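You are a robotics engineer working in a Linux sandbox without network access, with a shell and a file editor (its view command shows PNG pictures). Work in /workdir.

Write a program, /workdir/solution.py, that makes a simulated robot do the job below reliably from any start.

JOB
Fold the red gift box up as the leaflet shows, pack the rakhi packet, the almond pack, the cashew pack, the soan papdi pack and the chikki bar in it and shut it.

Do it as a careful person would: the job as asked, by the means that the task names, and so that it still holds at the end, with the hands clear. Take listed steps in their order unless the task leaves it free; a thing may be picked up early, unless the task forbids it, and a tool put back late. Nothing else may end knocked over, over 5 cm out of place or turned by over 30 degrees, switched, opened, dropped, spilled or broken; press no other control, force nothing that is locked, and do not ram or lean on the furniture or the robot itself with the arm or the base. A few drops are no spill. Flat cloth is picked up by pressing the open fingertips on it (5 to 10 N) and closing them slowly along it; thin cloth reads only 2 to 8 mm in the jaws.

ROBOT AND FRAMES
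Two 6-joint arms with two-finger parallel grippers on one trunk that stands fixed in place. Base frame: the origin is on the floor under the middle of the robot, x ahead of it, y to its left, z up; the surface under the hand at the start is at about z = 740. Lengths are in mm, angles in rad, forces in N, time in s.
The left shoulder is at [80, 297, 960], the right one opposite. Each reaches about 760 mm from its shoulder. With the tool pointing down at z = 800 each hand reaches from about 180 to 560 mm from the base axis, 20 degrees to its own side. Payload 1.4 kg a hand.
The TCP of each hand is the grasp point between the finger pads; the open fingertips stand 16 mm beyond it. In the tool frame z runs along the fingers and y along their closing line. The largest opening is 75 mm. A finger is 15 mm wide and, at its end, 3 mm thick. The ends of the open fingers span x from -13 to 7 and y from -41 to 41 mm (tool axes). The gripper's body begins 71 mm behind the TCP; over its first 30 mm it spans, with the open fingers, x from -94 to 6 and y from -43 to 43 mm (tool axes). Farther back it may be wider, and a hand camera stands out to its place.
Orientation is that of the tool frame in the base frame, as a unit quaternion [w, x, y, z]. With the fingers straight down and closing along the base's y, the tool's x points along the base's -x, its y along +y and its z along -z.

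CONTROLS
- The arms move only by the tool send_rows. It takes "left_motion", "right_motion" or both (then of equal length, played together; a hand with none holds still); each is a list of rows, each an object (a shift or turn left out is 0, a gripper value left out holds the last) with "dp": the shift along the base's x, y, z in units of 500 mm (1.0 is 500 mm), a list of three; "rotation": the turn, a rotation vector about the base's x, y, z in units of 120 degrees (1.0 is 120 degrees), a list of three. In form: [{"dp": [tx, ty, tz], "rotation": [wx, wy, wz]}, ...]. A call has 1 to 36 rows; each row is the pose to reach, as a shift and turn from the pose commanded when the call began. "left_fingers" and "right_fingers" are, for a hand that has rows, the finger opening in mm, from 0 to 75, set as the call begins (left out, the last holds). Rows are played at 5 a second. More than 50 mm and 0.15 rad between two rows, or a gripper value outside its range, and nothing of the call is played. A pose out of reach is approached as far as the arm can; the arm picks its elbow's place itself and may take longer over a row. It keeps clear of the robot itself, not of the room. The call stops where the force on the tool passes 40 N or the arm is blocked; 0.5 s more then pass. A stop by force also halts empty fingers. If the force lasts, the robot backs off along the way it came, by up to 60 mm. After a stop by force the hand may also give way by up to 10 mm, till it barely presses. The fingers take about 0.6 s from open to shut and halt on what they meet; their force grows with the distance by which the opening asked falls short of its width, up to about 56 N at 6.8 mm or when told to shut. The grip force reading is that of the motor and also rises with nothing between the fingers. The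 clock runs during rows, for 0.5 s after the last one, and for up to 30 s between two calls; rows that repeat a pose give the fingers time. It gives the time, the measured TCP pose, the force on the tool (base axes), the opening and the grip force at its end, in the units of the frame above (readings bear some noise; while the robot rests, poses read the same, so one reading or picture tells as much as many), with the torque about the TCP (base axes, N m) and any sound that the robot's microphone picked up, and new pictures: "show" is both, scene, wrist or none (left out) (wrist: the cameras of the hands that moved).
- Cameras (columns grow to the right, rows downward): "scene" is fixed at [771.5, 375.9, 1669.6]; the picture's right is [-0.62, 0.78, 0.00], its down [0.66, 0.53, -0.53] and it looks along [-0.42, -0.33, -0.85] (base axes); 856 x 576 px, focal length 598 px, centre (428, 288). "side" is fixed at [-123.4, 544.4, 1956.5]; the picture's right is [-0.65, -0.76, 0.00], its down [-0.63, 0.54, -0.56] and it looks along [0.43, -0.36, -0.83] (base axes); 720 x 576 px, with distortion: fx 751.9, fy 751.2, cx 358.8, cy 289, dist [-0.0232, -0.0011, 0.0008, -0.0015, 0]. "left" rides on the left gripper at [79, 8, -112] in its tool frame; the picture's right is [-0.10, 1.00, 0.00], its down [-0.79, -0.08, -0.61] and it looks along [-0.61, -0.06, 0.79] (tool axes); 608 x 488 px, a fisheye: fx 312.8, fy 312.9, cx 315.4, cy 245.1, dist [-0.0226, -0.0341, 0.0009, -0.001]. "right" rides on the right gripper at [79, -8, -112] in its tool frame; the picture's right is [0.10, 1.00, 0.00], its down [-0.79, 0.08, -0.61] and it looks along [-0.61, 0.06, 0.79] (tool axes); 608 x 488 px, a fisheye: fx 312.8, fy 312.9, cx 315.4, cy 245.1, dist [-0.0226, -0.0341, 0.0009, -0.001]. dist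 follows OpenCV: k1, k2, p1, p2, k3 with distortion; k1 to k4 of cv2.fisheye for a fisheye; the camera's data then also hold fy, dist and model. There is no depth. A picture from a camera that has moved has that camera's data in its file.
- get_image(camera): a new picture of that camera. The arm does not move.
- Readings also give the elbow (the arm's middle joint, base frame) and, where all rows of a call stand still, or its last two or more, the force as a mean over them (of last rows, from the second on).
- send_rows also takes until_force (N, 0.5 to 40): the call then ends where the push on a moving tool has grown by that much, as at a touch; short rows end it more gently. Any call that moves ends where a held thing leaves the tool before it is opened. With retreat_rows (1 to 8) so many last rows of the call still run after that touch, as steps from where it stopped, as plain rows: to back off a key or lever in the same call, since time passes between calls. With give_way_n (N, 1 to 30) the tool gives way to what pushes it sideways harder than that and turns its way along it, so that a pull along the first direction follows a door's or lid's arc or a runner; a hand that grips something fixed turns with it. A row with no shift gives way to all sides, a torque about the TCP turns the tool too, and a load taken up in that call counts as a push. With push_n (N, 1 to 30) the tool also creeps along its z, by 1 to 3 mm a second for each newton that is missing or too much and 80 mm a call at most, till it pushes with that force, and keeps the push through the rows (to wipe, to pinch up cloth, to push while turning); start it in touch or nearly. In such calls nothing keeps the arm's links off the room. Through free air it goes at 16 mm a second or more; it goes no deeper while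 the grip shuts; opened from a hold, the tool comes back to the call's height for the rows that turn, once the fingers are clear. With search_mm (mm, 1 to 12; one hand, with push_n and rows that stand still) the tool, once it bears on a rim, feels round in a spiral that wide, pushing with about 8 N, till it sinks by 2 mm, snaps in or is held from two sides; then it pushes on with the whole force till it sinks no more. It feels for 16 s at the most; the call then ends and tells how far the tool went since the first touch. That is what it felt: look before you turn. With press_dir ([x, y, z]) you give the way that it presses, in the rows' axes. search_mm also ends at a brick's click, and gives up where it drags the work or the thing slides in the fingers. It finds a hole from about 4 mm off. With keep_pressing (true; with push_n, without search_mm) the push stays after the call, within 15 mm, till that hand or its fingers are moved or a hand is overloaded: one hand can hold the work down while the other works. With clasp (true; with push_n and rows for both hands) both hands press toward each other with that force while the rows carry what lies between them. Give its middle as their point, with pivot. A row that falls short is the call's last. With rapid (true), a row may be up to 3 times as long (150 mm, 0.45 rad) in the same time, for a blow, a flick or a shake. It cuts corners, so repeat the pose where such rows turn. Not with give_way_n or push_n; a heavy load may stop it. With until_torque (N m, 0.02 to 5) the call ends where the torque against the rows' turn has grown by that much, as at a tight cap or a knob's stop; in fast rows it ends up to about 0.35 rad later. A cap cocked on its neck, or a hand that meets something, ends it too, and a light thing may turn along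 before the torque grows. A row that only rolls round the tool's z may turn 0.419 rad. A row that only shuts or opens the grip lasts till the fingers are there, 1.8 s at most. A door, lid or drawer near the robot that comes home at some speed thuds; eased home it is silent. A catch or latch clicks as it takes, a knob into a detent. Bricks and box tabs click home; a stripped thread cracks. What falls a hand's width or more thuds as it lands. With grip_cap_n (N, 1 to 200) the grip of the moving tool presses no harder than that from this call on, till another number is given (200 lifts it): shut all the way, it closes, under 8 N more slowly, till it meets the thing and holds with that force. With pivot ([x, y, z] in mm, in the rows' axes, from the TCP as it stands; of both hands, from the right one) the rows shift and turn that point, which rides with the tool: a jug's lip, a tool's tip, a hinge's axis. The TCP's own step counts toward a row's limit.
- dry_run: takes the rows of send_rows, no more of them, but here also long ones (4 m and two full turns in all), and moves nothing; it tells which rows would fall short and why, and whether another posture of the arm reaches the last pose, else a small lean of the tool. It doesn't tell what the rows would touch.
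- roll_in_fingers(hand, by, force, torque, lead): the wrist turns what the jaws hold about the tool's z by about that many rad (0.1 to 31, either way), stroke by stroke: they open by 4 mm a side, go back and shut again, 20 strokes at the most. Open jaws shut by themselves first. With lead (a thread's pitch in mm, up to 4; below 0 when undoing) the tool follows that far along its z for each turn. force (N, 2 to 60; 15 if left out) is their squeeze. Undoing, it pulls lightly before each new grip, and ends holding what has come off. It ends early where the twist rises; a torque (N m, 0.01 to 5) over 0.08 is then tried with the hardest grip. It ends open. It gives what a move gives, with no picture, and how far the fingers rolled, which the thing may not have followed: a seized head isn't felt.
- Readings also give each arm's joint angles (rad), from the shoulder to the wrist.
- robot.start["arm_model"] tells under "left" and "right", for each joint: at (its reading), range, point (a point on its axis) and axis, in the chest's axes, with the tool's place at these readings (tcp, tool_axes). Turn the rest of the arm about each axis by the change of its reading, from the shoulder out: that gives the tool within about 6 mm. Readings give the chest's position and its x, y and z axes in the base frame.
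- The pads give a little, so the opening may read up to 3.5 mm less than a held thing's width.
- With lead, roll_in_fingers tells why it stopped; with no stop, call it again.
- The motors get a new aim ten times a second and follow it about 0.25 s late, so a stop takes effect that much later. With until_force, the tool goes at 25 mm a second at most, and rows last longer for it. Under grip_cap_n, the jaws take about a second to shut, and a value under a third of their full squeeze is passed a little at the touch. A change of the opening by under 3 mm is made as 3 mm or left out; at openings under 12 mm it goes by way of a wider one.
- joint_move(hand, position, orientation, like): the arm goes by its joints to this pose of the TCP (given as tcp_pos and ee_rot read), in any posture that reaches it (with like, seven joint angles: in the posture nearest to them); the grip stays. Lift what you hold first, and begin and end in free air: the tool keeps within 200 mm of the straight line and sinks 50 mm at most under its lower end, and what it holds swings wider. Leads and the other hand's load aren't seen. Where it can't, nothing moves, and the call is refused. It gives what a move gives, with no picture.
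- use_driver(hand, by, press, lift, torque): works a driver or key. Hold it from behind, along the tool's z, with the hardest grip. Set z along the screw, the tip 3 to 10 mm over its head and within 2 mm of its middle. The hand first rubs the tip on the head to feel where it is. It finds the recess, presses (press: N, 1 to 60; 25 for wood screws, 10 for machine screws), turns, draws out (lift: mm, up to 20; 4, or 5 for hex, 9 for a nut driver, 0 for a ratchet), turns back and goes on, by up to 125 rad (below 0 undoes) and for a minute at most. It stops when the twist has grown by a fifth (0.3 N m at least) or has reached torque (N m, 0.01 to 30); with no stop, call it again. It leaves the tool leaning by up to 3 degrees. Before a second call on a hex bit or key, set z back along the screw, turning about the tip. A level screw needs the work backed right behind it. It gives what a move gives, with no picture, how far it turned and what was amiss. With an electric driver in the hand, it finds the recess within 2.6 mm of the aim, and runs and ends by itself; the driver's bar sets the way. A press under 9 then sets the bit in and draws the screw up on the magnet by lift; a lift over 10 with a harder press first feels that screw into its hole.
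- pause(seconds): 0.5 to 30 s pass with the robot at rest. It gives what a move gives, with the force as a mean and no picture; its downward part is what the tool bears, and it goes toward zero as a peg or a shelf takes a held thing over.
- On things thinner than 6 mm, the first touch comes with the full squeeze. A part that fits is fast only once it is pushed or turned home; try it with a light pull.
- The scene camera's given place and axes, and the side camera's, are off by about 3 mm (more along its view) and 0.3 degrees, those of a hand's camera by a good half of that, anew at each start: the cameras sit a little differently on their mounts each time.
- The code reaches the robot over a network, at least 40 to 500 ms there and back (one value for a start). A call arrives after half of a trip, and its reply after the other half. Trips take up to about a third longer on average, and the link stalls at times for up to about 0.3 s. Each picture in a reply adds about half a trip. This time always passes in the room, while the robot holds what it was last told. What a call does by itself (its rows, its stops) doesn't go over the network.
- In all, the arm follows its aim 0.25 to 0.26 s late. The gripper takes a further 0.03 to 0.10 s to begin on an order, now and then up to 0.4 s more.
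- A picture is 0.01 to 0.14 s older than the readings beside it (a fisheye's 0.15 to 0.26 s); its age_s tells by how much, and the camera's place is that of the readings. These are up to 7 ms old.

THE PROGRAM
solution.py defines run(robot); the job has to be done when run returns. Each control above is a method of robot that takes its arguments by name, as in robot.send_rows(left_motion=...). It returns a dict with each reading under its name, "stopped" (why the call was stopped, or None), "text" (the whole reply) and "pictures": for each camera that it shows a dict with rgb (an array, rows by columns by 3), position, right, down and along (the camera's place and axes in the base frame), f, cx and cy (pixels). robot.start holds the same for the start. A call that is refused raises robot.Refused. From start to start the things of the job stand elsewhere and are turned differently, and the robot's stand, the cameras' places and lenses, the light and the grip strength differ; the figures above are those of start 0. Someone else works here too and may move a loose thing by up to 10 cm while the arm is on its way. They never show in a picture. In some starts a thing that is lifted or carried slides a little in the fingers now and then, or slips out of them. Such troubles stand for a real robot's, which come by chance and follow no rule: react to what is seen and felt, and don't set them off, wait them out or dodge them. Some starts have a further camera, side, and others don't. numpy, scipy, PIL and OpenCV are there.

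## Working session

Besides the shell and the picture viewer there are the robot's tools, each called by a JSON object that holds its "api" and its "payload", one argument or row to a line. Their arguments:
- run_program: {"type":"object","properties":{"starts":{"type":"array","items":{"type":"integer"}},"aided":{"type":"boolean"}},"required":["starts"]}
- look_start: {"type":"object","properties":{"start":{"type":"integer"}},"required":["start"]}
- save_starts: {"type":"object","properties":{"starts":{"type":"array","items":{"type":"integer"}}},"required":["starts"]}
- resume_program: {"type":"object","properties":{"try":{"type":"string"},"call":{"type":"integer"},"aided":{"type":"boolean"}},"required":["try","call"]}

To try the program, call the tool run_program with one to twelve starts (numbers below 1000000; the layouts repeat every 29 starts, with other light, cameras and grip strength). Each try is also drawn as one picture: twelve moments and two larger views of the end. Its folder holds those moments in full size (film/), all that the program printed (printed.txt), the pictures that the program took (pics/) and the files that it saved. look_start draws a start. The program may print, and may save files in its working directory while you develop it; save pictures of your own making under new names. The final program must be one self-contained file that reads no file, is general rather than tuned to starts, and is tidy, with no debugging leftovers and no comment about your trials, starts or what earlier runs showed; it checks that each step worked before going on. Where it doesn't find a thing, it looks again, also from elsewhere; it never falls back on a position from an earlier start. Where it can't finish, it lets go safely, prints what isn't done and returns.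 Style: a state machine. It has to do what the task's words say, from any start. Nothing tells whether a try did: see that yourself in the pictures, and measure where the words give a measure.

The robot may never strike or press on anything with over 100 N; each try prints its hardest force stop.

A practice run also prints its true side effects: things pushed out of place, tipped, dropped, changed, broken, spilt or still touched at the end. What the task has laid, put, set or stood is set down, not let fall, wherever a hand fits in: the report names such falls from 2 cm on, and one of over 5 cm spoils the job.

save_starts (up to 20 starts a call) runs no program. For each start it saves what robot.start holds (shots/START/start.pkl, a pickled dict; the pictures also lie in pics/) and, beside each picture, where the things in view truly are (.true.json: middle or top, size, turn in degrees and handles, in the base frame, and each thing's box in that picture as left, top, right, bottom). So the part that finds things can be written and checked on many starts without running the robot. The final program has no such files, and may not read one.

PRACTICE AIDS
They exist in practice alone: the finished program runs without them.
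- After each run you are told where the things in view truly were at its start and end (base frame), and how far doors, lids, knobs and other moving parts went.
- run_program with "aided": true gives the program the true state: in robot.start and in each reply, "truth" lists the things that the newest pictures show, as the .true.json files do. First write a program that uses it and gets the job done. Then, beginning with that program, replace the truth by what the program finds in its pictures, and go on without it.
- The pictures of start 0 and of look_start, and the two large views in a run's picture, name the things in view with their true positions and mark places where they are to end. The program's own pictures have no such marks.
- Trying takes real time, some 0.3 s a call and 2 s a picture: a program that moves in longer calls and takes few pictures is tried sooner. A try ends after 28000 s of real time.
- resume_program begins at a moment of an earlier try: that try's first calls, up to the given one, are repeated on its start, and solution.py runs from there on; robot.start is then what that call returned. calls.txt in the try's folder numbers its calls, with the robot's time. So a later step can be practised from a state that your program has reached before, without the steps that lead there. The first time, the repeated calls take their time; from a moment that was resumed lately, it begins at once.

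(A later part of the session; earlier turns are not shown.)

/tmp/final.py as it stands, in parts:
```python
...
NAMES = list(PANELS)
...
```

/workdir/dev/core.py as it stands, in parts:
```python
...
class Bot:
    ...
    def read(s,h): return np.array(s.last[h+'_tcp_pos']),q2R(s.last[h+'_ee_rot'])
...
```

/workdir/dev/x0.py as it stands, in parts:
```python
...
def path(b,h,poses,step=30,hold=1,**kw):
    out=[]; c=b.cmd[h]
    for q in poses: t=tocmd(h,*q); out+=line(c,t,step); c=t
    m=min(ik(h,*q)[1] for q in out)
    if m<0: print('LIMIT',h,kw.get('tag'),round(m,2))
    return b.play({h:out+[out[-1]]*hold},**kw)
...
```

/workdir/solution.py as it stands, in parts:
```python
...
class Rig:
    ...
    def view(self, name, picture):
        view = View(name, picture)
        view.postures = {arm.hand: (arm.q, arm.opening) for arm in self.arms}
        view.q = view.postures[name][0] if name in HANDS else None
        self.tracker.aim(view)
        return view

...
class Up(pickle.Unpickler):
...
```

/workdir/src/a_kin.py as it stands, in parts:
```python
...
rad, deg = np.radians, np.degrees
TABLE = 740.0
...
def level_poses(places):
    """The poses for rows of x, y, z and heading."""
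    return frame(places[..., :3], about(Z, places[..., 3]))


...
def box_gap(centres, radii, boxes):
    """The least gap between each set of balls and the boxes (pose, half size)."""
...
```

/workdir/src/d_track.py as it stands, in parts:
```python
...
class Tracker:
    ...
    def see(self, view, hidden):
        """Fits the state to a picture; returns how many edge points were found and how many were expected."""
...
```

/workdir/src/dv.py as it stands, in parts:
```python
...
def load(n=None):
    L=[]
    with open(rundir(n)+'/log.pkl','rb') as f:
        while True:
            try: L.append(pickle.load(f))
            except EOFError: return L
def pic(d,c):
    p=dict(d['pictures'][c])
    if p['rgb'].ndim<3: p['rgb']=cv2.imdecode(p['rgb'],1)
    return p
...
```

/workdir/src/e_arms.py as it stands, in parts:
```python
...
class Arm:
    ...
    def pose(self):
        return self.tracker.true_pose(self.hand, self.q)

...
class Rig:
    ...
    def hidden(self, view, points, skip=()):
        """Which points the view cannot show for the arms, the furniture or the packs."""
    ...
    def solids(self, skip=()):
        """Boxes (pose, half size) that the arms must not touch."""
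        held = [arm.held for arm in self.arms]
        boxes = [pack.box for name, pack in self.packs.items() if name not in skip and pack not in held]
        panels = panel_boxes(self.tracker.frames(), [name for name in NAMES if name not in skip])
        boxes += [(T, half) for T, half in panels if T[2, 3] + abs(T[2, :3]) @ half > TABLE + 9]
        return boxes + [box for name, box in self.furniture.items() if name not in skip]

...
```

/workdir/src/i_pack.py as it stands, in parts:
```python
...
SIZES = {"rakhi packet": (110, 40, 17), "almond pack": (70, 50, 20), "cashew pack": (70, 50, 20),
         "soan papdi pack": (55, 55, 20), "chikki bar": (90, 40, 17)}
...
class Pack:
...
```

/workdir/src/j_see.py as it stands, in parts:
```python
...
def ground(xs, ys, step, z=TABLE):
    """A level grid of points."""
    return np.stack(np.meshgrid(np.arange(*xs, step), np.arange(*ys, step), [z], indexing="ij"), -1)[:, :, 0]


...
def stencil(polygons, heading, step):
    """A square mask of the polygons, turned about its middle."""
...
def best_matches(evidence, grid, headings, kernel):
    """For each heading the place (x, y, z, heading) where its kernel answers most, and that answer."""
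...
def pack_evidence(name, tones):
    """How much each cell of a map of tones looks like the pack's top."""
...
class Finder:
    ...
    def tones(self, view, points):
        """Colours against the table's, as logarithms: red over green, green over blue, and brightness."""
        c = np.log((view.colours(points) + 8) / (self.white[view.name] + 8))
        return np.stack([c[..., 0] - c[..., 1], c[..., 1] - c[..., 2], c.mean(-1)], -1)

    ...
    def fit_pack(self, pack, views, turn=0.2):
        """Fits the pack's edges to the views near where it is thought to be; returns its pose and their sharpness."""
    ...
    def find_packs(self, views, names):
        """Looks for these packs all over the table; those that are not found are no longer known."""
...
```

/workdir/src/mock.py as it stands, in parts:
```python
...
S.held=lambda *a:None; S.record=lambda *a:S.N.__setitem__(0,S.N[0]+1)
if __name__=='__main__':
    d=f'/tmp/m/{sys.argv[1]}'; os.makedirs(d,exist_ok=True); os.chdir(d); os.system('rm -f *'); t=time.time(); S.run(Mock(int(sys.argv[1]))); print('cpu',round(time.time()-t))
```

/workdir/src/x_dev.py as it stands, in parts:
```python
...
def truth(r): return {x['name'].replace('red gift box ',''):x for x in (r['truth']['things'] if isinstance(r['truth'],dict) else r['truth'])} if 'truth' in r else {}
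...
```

```bash
cd /workdir/src; cat > /tmp/t.py <<'E'
import sys,os; sys.path.insert(0,'/workdir/src')
src=open('/workdir/solution.py').read()
import types; m=types.ModuleType('solution'); sys.modules['solution']=m; exec(compile(src,'solution.py','exec'),m.__dict__)
from solution import *
import dv
os.chdir('/tmp')
def ck(run,n):
    with open(f'/workdir/runs/{run}/ck_{n}.pkl','rb') as f: u=Up(f); u.robot=None; job,state=u.load()
    m.RIG=job.rig; return job
def views_of(job,L,ns):
    V=[]
    for d in L:
        if d['n'] in ns:
            job.rig.reply={k:v for k,v in d.items() if k!='pictures'}
            for c in d['pictures']:
                v=job.rig.view(c,dv.pic(d,c)); V.append(v)
    return V
E
cp /tmp/t.py off.py; awk '$1>441' ../runs/071_start1009/out.txt | grep "CK\|find_pack\|confirm\|DRAW\|PICK\|TROUBLE\|gone" | cut -c1-110 | head -30; grep -h "find_pack" ../runs/06[89]*/out.txt | awk '{print $NF}' | sort -n | awk '{a[NR]=$1} END{print NR, a[1],a[2],a[3],a[5],a[10],a[int(NR/4)],a[int(NR/2)]}'
```

```text
445 find_pack soan papdi pack [650.5 298.6 751. ] 0.45 0.39
445 CK PACK [388.  48.] -178 front=87 top=89 inner=90 back=18 lid=-2 flap=78 side+=89 fore+=89 aft+=88 wing+=9
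445 t=889 PICK UP THE SOAN PAPDI PACK  left score 1.05 at [-266. -241.   21.] z [0.53, -0.04, -0.85] x [-0.8, 
445 t=889 SET DOWN THE SOAN PAPDI PACK  left score 1.31 at [-32. -29.  43.] z [0.53, 0.02, -0.85] x [-0.8, -0.
446   confirm soan papdi pack [-6.7  5.3  0. ] 0.31
448   confirm soan papdi pack [-6.7  5.3  0. ] 0.31
448 find_pack soan papdi pack [685.5 289.1 748.5] 0.37 0.34
448 TROUBLE the soan papdi pack is not where it was 
448 CK PACK [388.  48.] -178 front=87 top=89 inner=90 back=18 lid=-2 flap=78 side+=89 fore+=89 aft+=88 wing+=9
462 find_pack soan papdi pack [658.  297.7 749. ] 0.36 0.35
462 find_pack chikki bar [ 611.2 -352.6  747.2] 0.65 0.52
462 CK PACK [388.  48.] -178 front=87 top=89 inner=90 back=18 lid=-2 flap=78 side+=89 fore+=89 aft+=87 wing+=9
470 find_pack soan papdi pack [652.5 302.  750.5] 0.41 0.33
470 CK PACK [388.  48.] -178 front=87 top=89 inner=90 back=18 lid=-2 flap=78 side+=89 fore+=89 aft+=87 wing+=9
478 find_pack soan papdi pack [657.2 297.7 749.8] 0.37 0.35
478 CK PACK [388.  48.] -178 front=87 top=89 inner=90 back=18 lid=-2 flap=78 side+=89 fore+=89 aft+=87 wing+=9
486 find_pack soan papdi pack [651.9 306.  749.8] 0.42 0.33
486 CK PACK [388.  48.] -178 front=87 top=89 inner=90 back=19 lid=-2 flap=78 side+=89 fore+=89 aft+=87 wing+=9
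494 find_pack soan papdi pack [657.4 296.9 750.2] 0.36 0.35
494 CK PACK [388.  48.] -178 front=87 top=89 inner=90 back=18 lid=-2 flap=78 side+=89 fore+=89 aft+=87 wing+=9
494 t=979 PICK UP THE CHIKKI BAR  right score 1.34 at [-202.  409.   19.] z [0.53, 0.01, -0.85] x [-0.8, -0.0,
495   confirm chikki bar [ 0.2 -1.3  1.2] 0.58
508   confirm chikki bar [-1.9 -2.7  1.2] 0.66
508 CK PACK [388.  48.] -178 front=87 top=89 inner=90 back=19 lid=-2 flap=78 side+=89 fore+=89 aft+=88 wing+=9
529 CK SHUT [389.  50.] -178 front=86 top=89 inner=90 back=89 lid=91 flap=90 side+=90 fore+=89 aft+=87 wing+=9
533 END WITHDRAW t 1054.0 {'find the box': 1, 'look': 7, 'move the chikki bar aside': 1, 'move the rakhi packe
198 0.31 0.35 0.39 0.42 0.43 0.53 0.57
```

```bash
cd /workdir/src; cat > /tmp/t2.py <<'E'
from off import *
def trial(job,V,name,tr):
    f=job.finder; job.rig.packs.pop(name,None)
    for v in V: job.rig.see(v)
    f.find_packs(V,[name]); 
    grid = ground((job.rig.table_edge - 30, 900), (-650, 750), 3, TABLE + 19)
    p=job.rig.packs.get(name)
    sights = [(f.tones(view, grid), ~job.rig.hidden(view, grid,[name])) for view in V]
    evidence = sum(pack_evidence(name, tones) * shown for tones, shown in sights)
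    evidence /= np.maximum(sum(shown for _, shown in sights), min(len(V), 2))
    job.rig.packs.pop(name,None)
    evidence *= box_gap(grid[..., None, :], 0, job.rig.solids(NAMES)) > 6
    corners = np.array([(-1, -1), (1, -1), (1, 1), (-1, 1)]) * SIZES[name][:2] / 2
    def kernel(heading):
        outer = stencil([corners + 12 * np.sign(corners)], heading, 3)
        inner = cv2.erode(outer, cv2.getStructuringElement(cv2.MORPH_ELLIPSE, (9, 9)), borderValue=0)
        return inner / inner.sum() - 0.6 * (outer - inner) / (outer - inner).sum()
    places, answers = best_matches(evidence, grid, rad(np.arange(0, 180, 12)), kernel)
    x,y,_,h=places[answers.argmax()]; out=[]
    for order in ((0,1,2),(0,2,1),(1,2,0)):
        q=Pack(name,None); q.size=q.size[list(order)]; q.pose=level_poses(np.array([x,y,TABLE+q.size[2]/2,h]))
        q.pose,s=f.fit_pack(q,V,np.pi/2); 
        if order!=(0,1,2): q.pose,s2=f.fit_pack(q,V,np.pi/2); s=max(s,s2)
        out.append(f"{s:.2f} {(q.pose[:3,3]-tr).round()}")
    print(name[:6],len(V),np.round([x-tr[0],y-tr[1]]),round(answers.max(),2),' | '.join(out))
if __name__=='__main__':
  L=dv.load('71_1009')
  for c,ns in ((434,range(443,446)),(445,range(446,449)),(448,range(449,463)),(462,range(463,471)),(470,range(471,479))):
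    job=ck('071_start1009',c); trial(job,views_of(job,L,ns),'soan papdi pack',np.array([642,301,767]))
  for run in ('069_start74','069_start60','069_start72','068_start63'):
    L=dv.load(run.replace('start','')); c=min(int(f.split('_')[-1][:-4]) for f in dv.glob.glob(f'/workdir/runs/{run}/ck_*'))
    T={}
    for d in L[:c+1]: T.update(dv.truth(d))
    for name in SIZES:
      for ns in (range(c+1),range(c-1,c+1)):
        job=ck(run,c); trial(job,views_of(job,L,ns),name,np.array(T[name]['centre']))
E
./pp /tmp/t2.py
```

```text
soan p 3 [-5. -3.] 0.45 0.39 [  6.  -2. -15.] | 0.52 [ 2. -0.  0.] | 0.52 [ 2. -0.  0.]
soan p 3 [ 1. -3.] 0.37 0.41 [ 20.  -4. -18.] | 0.60 [3. 2. 0.] | 0.60 [3. 2. 0.]
soan p 8 [ 4. -6.] 0.36 0.35 [ 17.  -3. -17.] | 0.56 [1. 0. 0.] | 0.56 [1. 0. 0.]
soan p 8 [ 4. -3.] 0.41 0.33 [ 10.   4. -16.] | 0.57 [ 1. -0. -0.] | 0.57 [ 1. -0. -0.]
soan p 8 [ 4. -6.] 0.37 0.35 [ 15.  -4. -17.] | 0.56 [ 1.  0. -0.] | 0.56 [ 1.  0. -0.]
rakhi  12 [-7.  0.] 0.75 0.59 [-4. -1.  0.] | 0.30 [-14.  -6.  10.] | 0.22 [-28. -31.  48.]
rakhi  2 [-4.  0.] 0.76 0.64 [-4. -1. -0.] | 0.49 [-6.  7.  5.] | 0.33 [ -3. -17.  48.]
almond 12 [6. 6.] 0.45 0.62 [-4. -1.  0.] | 0.37 [-5. -5. 12.] | 0.34 [-17.  10.  24.]
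almond 2 [9. 9.] 0.48 0.69 [-4. -1.  0.] | 0.47 [ 8. 26. 14.] | 0.47 [25. 34. 26.]
cashew 12 [-6.  0.] 0.59 0.52 [-3. -1.  0.] | 0.27 [-18. -10.  13.] | 0.24 [-19.   1.  24.]
cashew 2 [-15.   6.] 0.7 0.60 [-4. -1. -2.] | 0.45 [11. 16. 12.] | 0.41 [11. 22. 21.]
soan p 12 [-4. -3.] 0.54 0.61 [-3. -2.  0.] | 0.34 [ 0. 12. 16.] | 0.34 [ 0. 12. 16.]
soan p 2 [-1. 24.] 0.32 0.67 [ 3. 13.  0.] | 0.57 [ 2. 22. 18.] | 0.57 [ 2. 22. 18.]
chikki 12 [-4.  2.] 0.71 0.59 [-5. -1. -0.] | 0.42 [-13.  15.  11.] | 0.31 [-22.   4.  38.]
chikki 2 [-1.  8.] 0.53 0.58 [-5. -1.  0.] | 0.39 [-14.  20.  11.] | 0.21 [-17.  -5.  38.]
rakhi  12 [0. 1.] 0.69 0.58 [ 0. -0.  0.] | 0.32 [ 4. -2.  6.] | 0.17 [12. 14. 45.]
rakhi  2 [0. 4.] 0.81 0.64 [0. 0. 0.] | 0.43 [ 5. -1.  8.] | 0.26 [31. 39. 46.]
almond 12 [ 1. -1.] 0.54 0.56 [ 0. -1. -0.] | 0.32 [-2.  4. 11.] | 0.28 [-25.  -3.  23.]
almond 2 [13.  2.] 0.57 0.56 [ 3. -4. -6.] | 0.47 [13. 12.  8.] | 0.46 [18. 21. 20.]
cashew 12 [-12. -10.] 0.66 0.55 [-1. -1.  0.] | 0.32 [ -5. -12.  12.] | 0.29 [-20. -11.  25.]
cashew 2 [-15. -10.] 0.7 0.65 [-2. -1.  0.] | 0.41 [ 2.  6. 15.] | 0.41 [21. 13. 24.]
soan p 12 [1. 0.] 0.48 0.57 [ 0. -1.  0.] | 0.28 [-15.  -5.  21.] | 0.28 [-15.  -5.  21.]
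soan p 2 [ 1. -3.] 0.55 0.66 [ 0. -2. -1.] | 0.49 [ 6. 14. 14.] | 0.49 [ 6. 14. 14.]
chikki 12 [-7.  2.] 0.71 0.55 [-2. -3.  0.] | 0.34 [-8.  5. 12.] | 0.18 [12. 20. 37.]
chikki 2 [ 8. 14.] 0.39 0.60 [-2. -4.  0.] | 0.50 [12. 21. 11.] | 0.27 [23. 18. 37.]
rakhi  12 [ 1. -3.] 0.68 0.62 [-0.  0.  0.] | 0.33 [ -4. -16.  11.] | 0.22 [ 18. -27.  44.]
rakhi  2 [ 1. -3.] 0.62 0.65 [-0. -0.  0.] | 0.52 [ -6. -23.  10.] | 0.30 [ -2. -28.  47.]
almond 12 [-1. -1.] 0.6 0.63 [ 0. -0.  0.] | 0.38 [ -4. -18.  15.] | 0.36 [ -4. -19.  24.]
almond 2 [ 2. -1.] 0.71 0.70 [-0. -0. -1.] | 0.47 [16.  4. 11.] | 0.48 [ -4. -20.  22.]
cashew 12 [14.  1.] 0.63 0.57 [ 1. -0.  0.] | 0.32 [-9. -3. 15.] | 0.32 [-12.  -9.  22.]
cashew 2 [-13.  -5.] 0.73 0.63 [ 1. -0.  1.] | 0.43 [ -6. -10.  17.] | 0.44 [ -2. -14.  23.]
soan p 12 [1. 1.] 0.55 0.59 [ 0. -0.  0.] | 0.32 [-4. -6. 15.] | 0.32 [-4. -6. 15.]
soan p 2 [1. 1.] 0.63 0.65 [ 0. -0.  0.] | 0.58 [ 0. -1. 18.] | 0.58 [ 0. -1. 18.]
chikki 12 [-1.  1.] 0.75 0.58 [ 1. -2. -0.] | 0.36 [-3.  8.  5.] | 0.21 [14. 30. 36.]
chikki 2 [ 8. 10.] 0.38 0.64 [ 1. -2.  0.] | 0.57 [14. 28. 10.] | 0.48 [15. 40. 36.]
rakhi  12 [-3. -1.] 0.81 0.61 [-2.  0.  0.] | 0.37 [ 6. -5. 12.] | 0.37 [-19.   9.  48.]
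rakhi  2 [6. 2.] 0.65 0.60 [-2.  0. -1.] | 0.43 [-7.  8. 10.] | 0.48 [-26.  -5.  47.]
almond 12 [-5.  0.] 0.34 0.60 [-1.  0.  0.] | 0.34 [-16.   5.  14.] | 0.26 [-32.   2.  25.]
almond 2 [-5.  3.] 0.49 0.67 [-0.  0.  1.] | 0.52 [-4.  6. 15.] | 0.45 [-8. 12. 21.]
cashew 12 [  1. -17.] 0.71 0.62 [-2.  0.  0.] | 0.41 [ 3. -4. 16.] | 0.32 [-17. -14.  24.]
cashew 2 [  1. -17.] 0.72 0.64 [-1.  0.  0.] | 0.46 [ 9. -4. 14.] | 0.41 [ 0.  4. 20.]
soan p 12 [-1.  0.] 0.61 0.60 [-2.  0.  0.] | 0.35 [-9. -2. 16.] | 0.35 [-9. -2. 16.]
soan p 2 [-1.  0.] 0.64 0.63 [-1.  0.  0.] | 0.48 [ 2.  3. 13.] | 0.48 [ 2.  3. 13.]
chikki 12 [-5.  5.] 0.76 0.59 [-2. -1.  0.] | 0.40 [-18.   9.  12.] | 0.29 [-39. -12.  36.]
chikki 2 [-2.  8.] 0.8 0.62 [-1. -1.  0.] | 0.46 [10.  8. 12.] | 0.27 [-16. -21.  36.]
```

```bash
cd /workdir/src; wc -l *.py; cat i_pack.py
```

```text
   191 a_kin.py
    85 b_cam.py
   131 c_carton.py
   186 d_track.py
    18 digest.py
    18 dr.py
    43 dv.py
   387 e_arms.py
     6 ed.py
   158 f_plan.py
    24 fin.py
    15 fl.py
   240 g_steps.py
   277 h_fold.py
   228 i_pack.py
   281 j_see.py
   339 k_job.py
    21 map.py
    45 mock.py
    17 off.py
     4 sh.py
    10 st.py
    22 t1.py
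    14 t2.py
    15 t3.py
    31 t4.py
    21 t5.py
    22 t6.py
    15 t7.py
    14 t8.py
    21 t9.py
    40 x1.py
    11 x2.py
    11 x3.py
    70 x_dev.py
  3031 total
from h_fold import *  #DEV
# ---------------------------------------------------------------- moving the packs

SIZES = {"rakhi packet": (110, 40, 17), "almond pack": (70, 50, 20), "cashew pack": (70, 50, 20),
         "soan papdi pack": (55, 55, 20), "chikki bar": (90, 40, 17)}
# Where each pack's middle goes in the box's frame, or how far off the middle of the pack that it goes on.
BERTHS = {"rakhi packet": (0, 46, None), "almond pack": (-41, -22, None), "cashew pack": (41, -22, None),
          "soan papdi pack": (3, 2, "almond pack"), "chikki bar": (0, 0, "rakhi packet")}
HOLD = np.array([(-86, -58), (86, 76)])  # the part of the floor where the lid's wings and flap do not come down


class Pack:
    def __init__(self, name, pose):
        self.name, self.size, self.pose = name, np.array(SIZES[name], float), pose
        self.seat = None  # its pose in the box's frame, once it is packed

    @property
    def box(self):
        return self.pose, self.size / 2

    def turns(self):
        """The turns that leave the pack's shape as it is."""
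        return frame(np.zeros(3), about(Z, rad(np.arange(0, 360, 90 if self.size[0] == self.size[1] else 180))))

    def gap(self, poses, boxes):
        """For each pose of the pack, the least gap to the boxes."""
        footprint = np.array(list(product(np.linspace(-0.5, 0.5, 7), np.linspace(-0.5, 0.5, 4), [0]))) * self.size
        return box_gap(place(poses[..., None, :, :], footprint), 0, boxes)

    def edges(self):
        """Points on the pack's upper and lower edges, and their outward normals."""
        rows = [(np.roll((s, along), axis), up, np.roll((s, 0), axis))
                for axis, s, up in product((0, 1), (1, -1), (1, -1))
                for along in np.linspace(-0.85, 0.85, 7 if up > 0 else 4)]
        return np.array([(*p, up) for p, up, _ in rows]) * self.size / 2, np.array([(*n, 0.0) for _, _, n in rows])

    def filling(self, pose):
        """Balls (x, y, z, radius) that fill the pack in that pose."""
        inner = self.size / 2 - 8
        centres = place(pose, np.array(list(product(np.linspace(-1, 1, 5), (-1, 1), [0]))) * inner)
        return np.c_[centres, np.full(len(centres), 11)]


def pick_step(pack, play):
    ways = []
    for turn, tilt in product(pack.turns(), rad([0, -10, 10, -20, 20, -32, 32])):
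        R = turn[:3, :3] @ DOWN @ about(Y, tilt)
        tip, grasp = lowest_corner(R), frame(np.zeros(3), R, (-2, 0, 8))
        grasp = shifted(grasp, Z * (3.5 - pack.size[2] / 2 - place(grasp, tip)[2]))
        ways.append(Way([shifted(grasp, Z * 40), grasp], tip, abs(tilt)))
    return Step("pick up the " + pack.name, pack.name, ways, min(pack.size[1] + play, 75), [pack.name])


def set_step(pack, pick, origin, spots):
    """Setting a pack, held as by that pick, down at one of the spots (pose, cost)."""
    ways = []
    for (spot, cost), turn in product(spots, pack.turns()):
        down = spot @ turn @ pick.poses[1]
        rise = 72 - spot[2, 3] + pack.size[2] / 2 if origin == "box" else 35
        ways.append(Way([shifted(down, Z * rise), down], pick.tip, cost, spot=spot @ turn))
    return Step("set down the " + pack.name, origin, ways, pack.size[1] + 9, [pack.name])


def draw_step(pack, moves):
    """Pressing on a pack and sliding it by one of the moves (shift, cost)."""
    ways = []
    slants = [(10, 0), (25, 0), (38, 0), (46, 0), *product((44, 52, 60), (90, -90))]  # rolled, the hand reaches farther
    for heading, (tilt, roll), (move, cost), ahead in product(range(-80, 81, 16), slants, moves, (-10, -3, 6)):
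        R = about(Z, rad(heading)) @ DOWN @ about(Y, -rad(tilt)) @ about(Z, rad(roll))
        tip = lowest_corner(R, -10 * np.clip(R[2, 1] / 0.15, -1, 1))
        top = pack.pose[:3, 3] + Z * pack.size[2] / 2 + ahead * unit(move)
        poses = frame([top + Z * 35, top, top + move, top + move + Z * 35], R, tip)
        ways.append(Way(np.linalg.inv(pack.pose) @ poses, tip, cost + R[2, 2] + ahead / 8))
    return Step("draw the " + pack.name + " nearer", pack.name, ways, 14, [pack.name], force=4)


class Packer(Planner):
    """The steps that move a pack."""

    def __init__(self, rig, finder):
        super().__init__(rig)
        self.finder = finder

    def others(self, pack):
        return [other.box for other in self.rig.packs.values() if other is not pack]

    def berths(self, pack):
        """Free spots (pose, cost) for the pack in the box."""
        x, y, under = BERTHS[pack.name]
        middle = np.array([x, y, CARD + pack.size[2] / 2])
        if under in self.rig.packs and self.rig.packs[under].seat is not None:
            middle += self.rig.packs[under].seat[:3, 3] * (1, 1, 0) + Z * SIZES[under][2]
        elif under:
            middle[:2] = BERTHS[under][:2]
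        offsets = np.array(list(product(range(-9, 10, 3), range(-9, 10, 3), [0])))
        spots = frame(middle + offsets)
        beyond = np.maximum(HOLD[0] - spots[:, :2, 3], spots[:, :2, 3] - HOLD[1]) + pack.size[:2] / 2
        gap = pack.gap(self.tracker.box @ spots, self.others(pack))
        costs = norm(offsets) / 25 + np.maximum(beyond + 3, 0).sum(1) / 6 + np.maximum(9 - gap, 0) / 5
        return [(spots[i], costs[i]) for i in np.argsort(costs)[:25] if gap[i] > 2 and beyond[i].max() <= 1]

    def remoteness(self, pack, points):
        """How awkward the points are for the hand on the pack's side of the carton."""
        side = np.sign(pack.pose[1, 3] - self.tracker.box[1, 3] - 1e-3)
        return norm(points[:, :2] - (420, 380 * side)) / 300

    def stands(self, pack, keep_out):
        """Free spots (pose, cost) for the pack on the table, within easy reach."""
        grid = product(range(250, 660, 20), range(-650, 700, 20), [TABLE + pack.size[2] / 2], rad([0, 45, 90, 135]))
        spots = level_poses(np.array(list(grid)))
        spots = spots[self.remoteness(pack, spots[:, :3, 3]) < 1.1]
        beyond_edge = frame([self.rig.table_edge - 500, 0, TABLE]), np.array([500, 2000, 100])
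        gap = pack.gap(spots, self.others(pack) + list(self.rig.furniture.values()))
        free = (gap > 14) & (pack.gap(spots, keep_out) > 2) & (pack.gap(spots, [beyond_edge]) > 15)
        costs = norm(spots[:, :3, 3] - pack.pose[:3, 3]) / 400 + self.remoteness(pack, spots[:, :3, 3])
        costs += np.maximum(36 - gap, 0) / 15 + abs(spots[:, 1, 0]) / 4 + np.maximum(320 - spots[:, 0, 3], 0) / 30
        return [(spots[i], costs[i]) for i in np.argsort(costs) if free[i]][:60]

    def draws(self, pack, stands):
        """Free ways (shift, cost) along which the pack can slide, best to where it can be picked up."""
        moves = np.array([length * about(Z, a)[0] for length in (50, 85, 120) for a in rad(np.arange(0, 360, 20))])
        poses = shifted(pack.pose, moves[:, None] * np.linspace(0.25, 1, 6)[:, None])
        gaps = pack.gap(poses, self.rig.solids([pack.name]) + panel_boxes(self.tracker.frames(), NAMES[1:]))
        ends = poses[:, -1, :3, 3]
        costs = 4 * self.remoteness(pack, ends) + np.maximum(25 - gaps[:, -1], 0) / 10
        free = (gaps.min(1) > 9) & (ends[:, 0] > self.rig.table_edge + 60)
        start, draws = pack.pose, []
        for i in [i for i in np.argsort(costs) if free[i]][:14]:
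            pack.pose = poses[i, -1]
            draws.append((moves[i], costs[i] + 3 * (self.choose_carry(pack, "room", stands[::3]) is None)))
        pack.pose = start
        return draws

    def choose_carry(self, pack, origin, spots):
        """The best plans of one arm for picking the pack up and setting it down; or None."""
        for play in (24, 11) if spots else ():
            pairs = [(pick, plan) for arm in self.arms for pick in self.rank(pick_step(pack, play), arm)[:10]
                     for plan in self.rank(set_step(pack, pick, origin, spots), arm)[:1]]
            if pairs:
                return max(pairs, key=lambda pair: pair[0].score + pair[1].score)
        return None

    def reach_for(self, pack, plan):
        """Goes over the pack and has a close look; tells whether it still lies as the plan takes it to."""
        arm, planned = plan.arm, pack.pose
        arm.other.park()
        arm.travel(plan.hover(), plan.opening, rest=1, look=True)
        close_look = self.rig.views[-1:]
        self.rig.verify()
        if not self.finder.confirm(pack, close_look):
            raise Trouble(f"the {pack.name} is not where it was")
        pack.pose = min(pack.pose @ pack.turns(), key=lambda pose: apart(pose, planned)[1])
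        note("seen", pack.name, arm, plan.tip)  #DEV
        if (np.array(apart(pack.pose, planned)) > (9, 0.14)).any():
            return False
        arm.glide(plan.hover(), tip=plan.tip)
        arm.settle()
        return True

    def check_grip(self, arm, pack):
        if abs(arm.opening - pack.size[1]) > 7 or arm.squeeze < 3:
            raise Trouble(f"the {pack.name} is not in the fingers")

    def carry(self, pack, pick, plan):
        """Picks the pack up and sets it down as planned, unless it has been moved."""
        arm = pick.arm
        note(pick.step.title, "", pick); note(plan.step.title, "", plan)  #DEV
        if not self.reach_for(pack, pick):
            return
        arm.glide(pick.at(pick.poses[1]), tip=pick.tip, step=12, rest=0)
        arm.stay(5, fingers=0, cap=15)
        note("grip", pack.name, arm, pick.tip)  #DEV
        self.check_grip(arm, pack)
        pack.seat, arm.held, arm.grasp = None, pack, np.linalg.inv(pick.poses[1])
        arm.rise(40)
        self.check_grip(arm, pack)
        arm.travel(plan.hover())
        arm.approach(plan.hover(), plan.tip)
        self.check_grip(arm, pack)
        held(self, arm, pack)  #DEV
        down = plan.at(plan.poses[1])
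        arm.glide(shifted(down, Z * 22), tip=plan.tip, step=14)
        arm.settle(1.5)
        arm.glide([down, down], [NO_FORCE, -Z * 2], plan.tip, step=8)
        note("down", "box", arm, plan.tip)  #DEV
        self.check_grip(arm, pack)
        arm.held, pack.pose = None, plan.at(plan.spot)
        arm.stay(2, fingers=plan.opening)
        arm.glide(plan.hover(), tip=plan.tip, step=18, look=True)
        self.finder.confirm(pack, self.rig.views[-1:])
        seat = np.linalg.inv(self.tracker.box) @ pack.pose
        corners = place(seat, pack.edges()[0])[:, :2]
        inside = ((corners > HOLD[0] - 7) & (corners < HOLD[1] + 7)).all()
        if pack.name in self.rig.packs and plan.step.origin == "box" and inside:
            pack.seat = seat
        placed(self, pack, plan)  #DEV

    def draw(self, pack, keep_out):
        """Slides a pack that the fingers cannot take where it lies."""
        moves = self.draws(pack, self.stands(pack, keep_out))
        pair = moves and self.choose(draw_step(pack, moves))
        if not pair:
            raise Trouble(f"the {pack.name} is out of reach")
        plan = pair[0]
        note(plan.step.title, "", plan)  #DEV
        if self.reach_for(pack, plan):
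            arm, (down, end) = plan.arm, plan.at(plan.poses[1:3])
            move = end[:3, 3] - down[:3, 3]
            push = 0.45 * unit(move) - Z
            strain = load_offset(arm.hand, self.tracker.joints(arm.hand, down)[0], push, plan.tip)[1]
            push *= min(6, 0.6 / strain)  # an arm that gives way any further counts as blocked
            arm.glide([shifted(down, Z * 10), down, down], [NO_FORCE, NO_FORCE, Z * push[2]], plan.tip, 12, rest=0)
            arm.glide(end, push, plan.tip, step=10)
            note("drawn", pack.name, plan.arm, plan.tip)  #DEV
            pack.pose = shifted(pack.pose, move)
            self.let_go(plan, rest=1, look=True)
            self.finder.find_packs(self.rig.views[-1:] + self.rig.snap(), [pack.name])

    def put_aside(self, pack, keep_out):
        """Brings the pack to a free spot on the table, or else a neighbour that leaves the fingers no room."""
        crowd = [other for other in self.rig.loose_packs() if pack.gap(pack.pose, [other.box]) < 25]
        for mover in sorted(crowd, key=lambda other: other is not pack):
            pair = self.choose_carry(mover, "room", self.stands(mover, keep_out + [pack.box] * (mover is not pack)))
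            if pair:
                return self.carry(mover, *pair)
        return self.draw(pack, keep_out)
```

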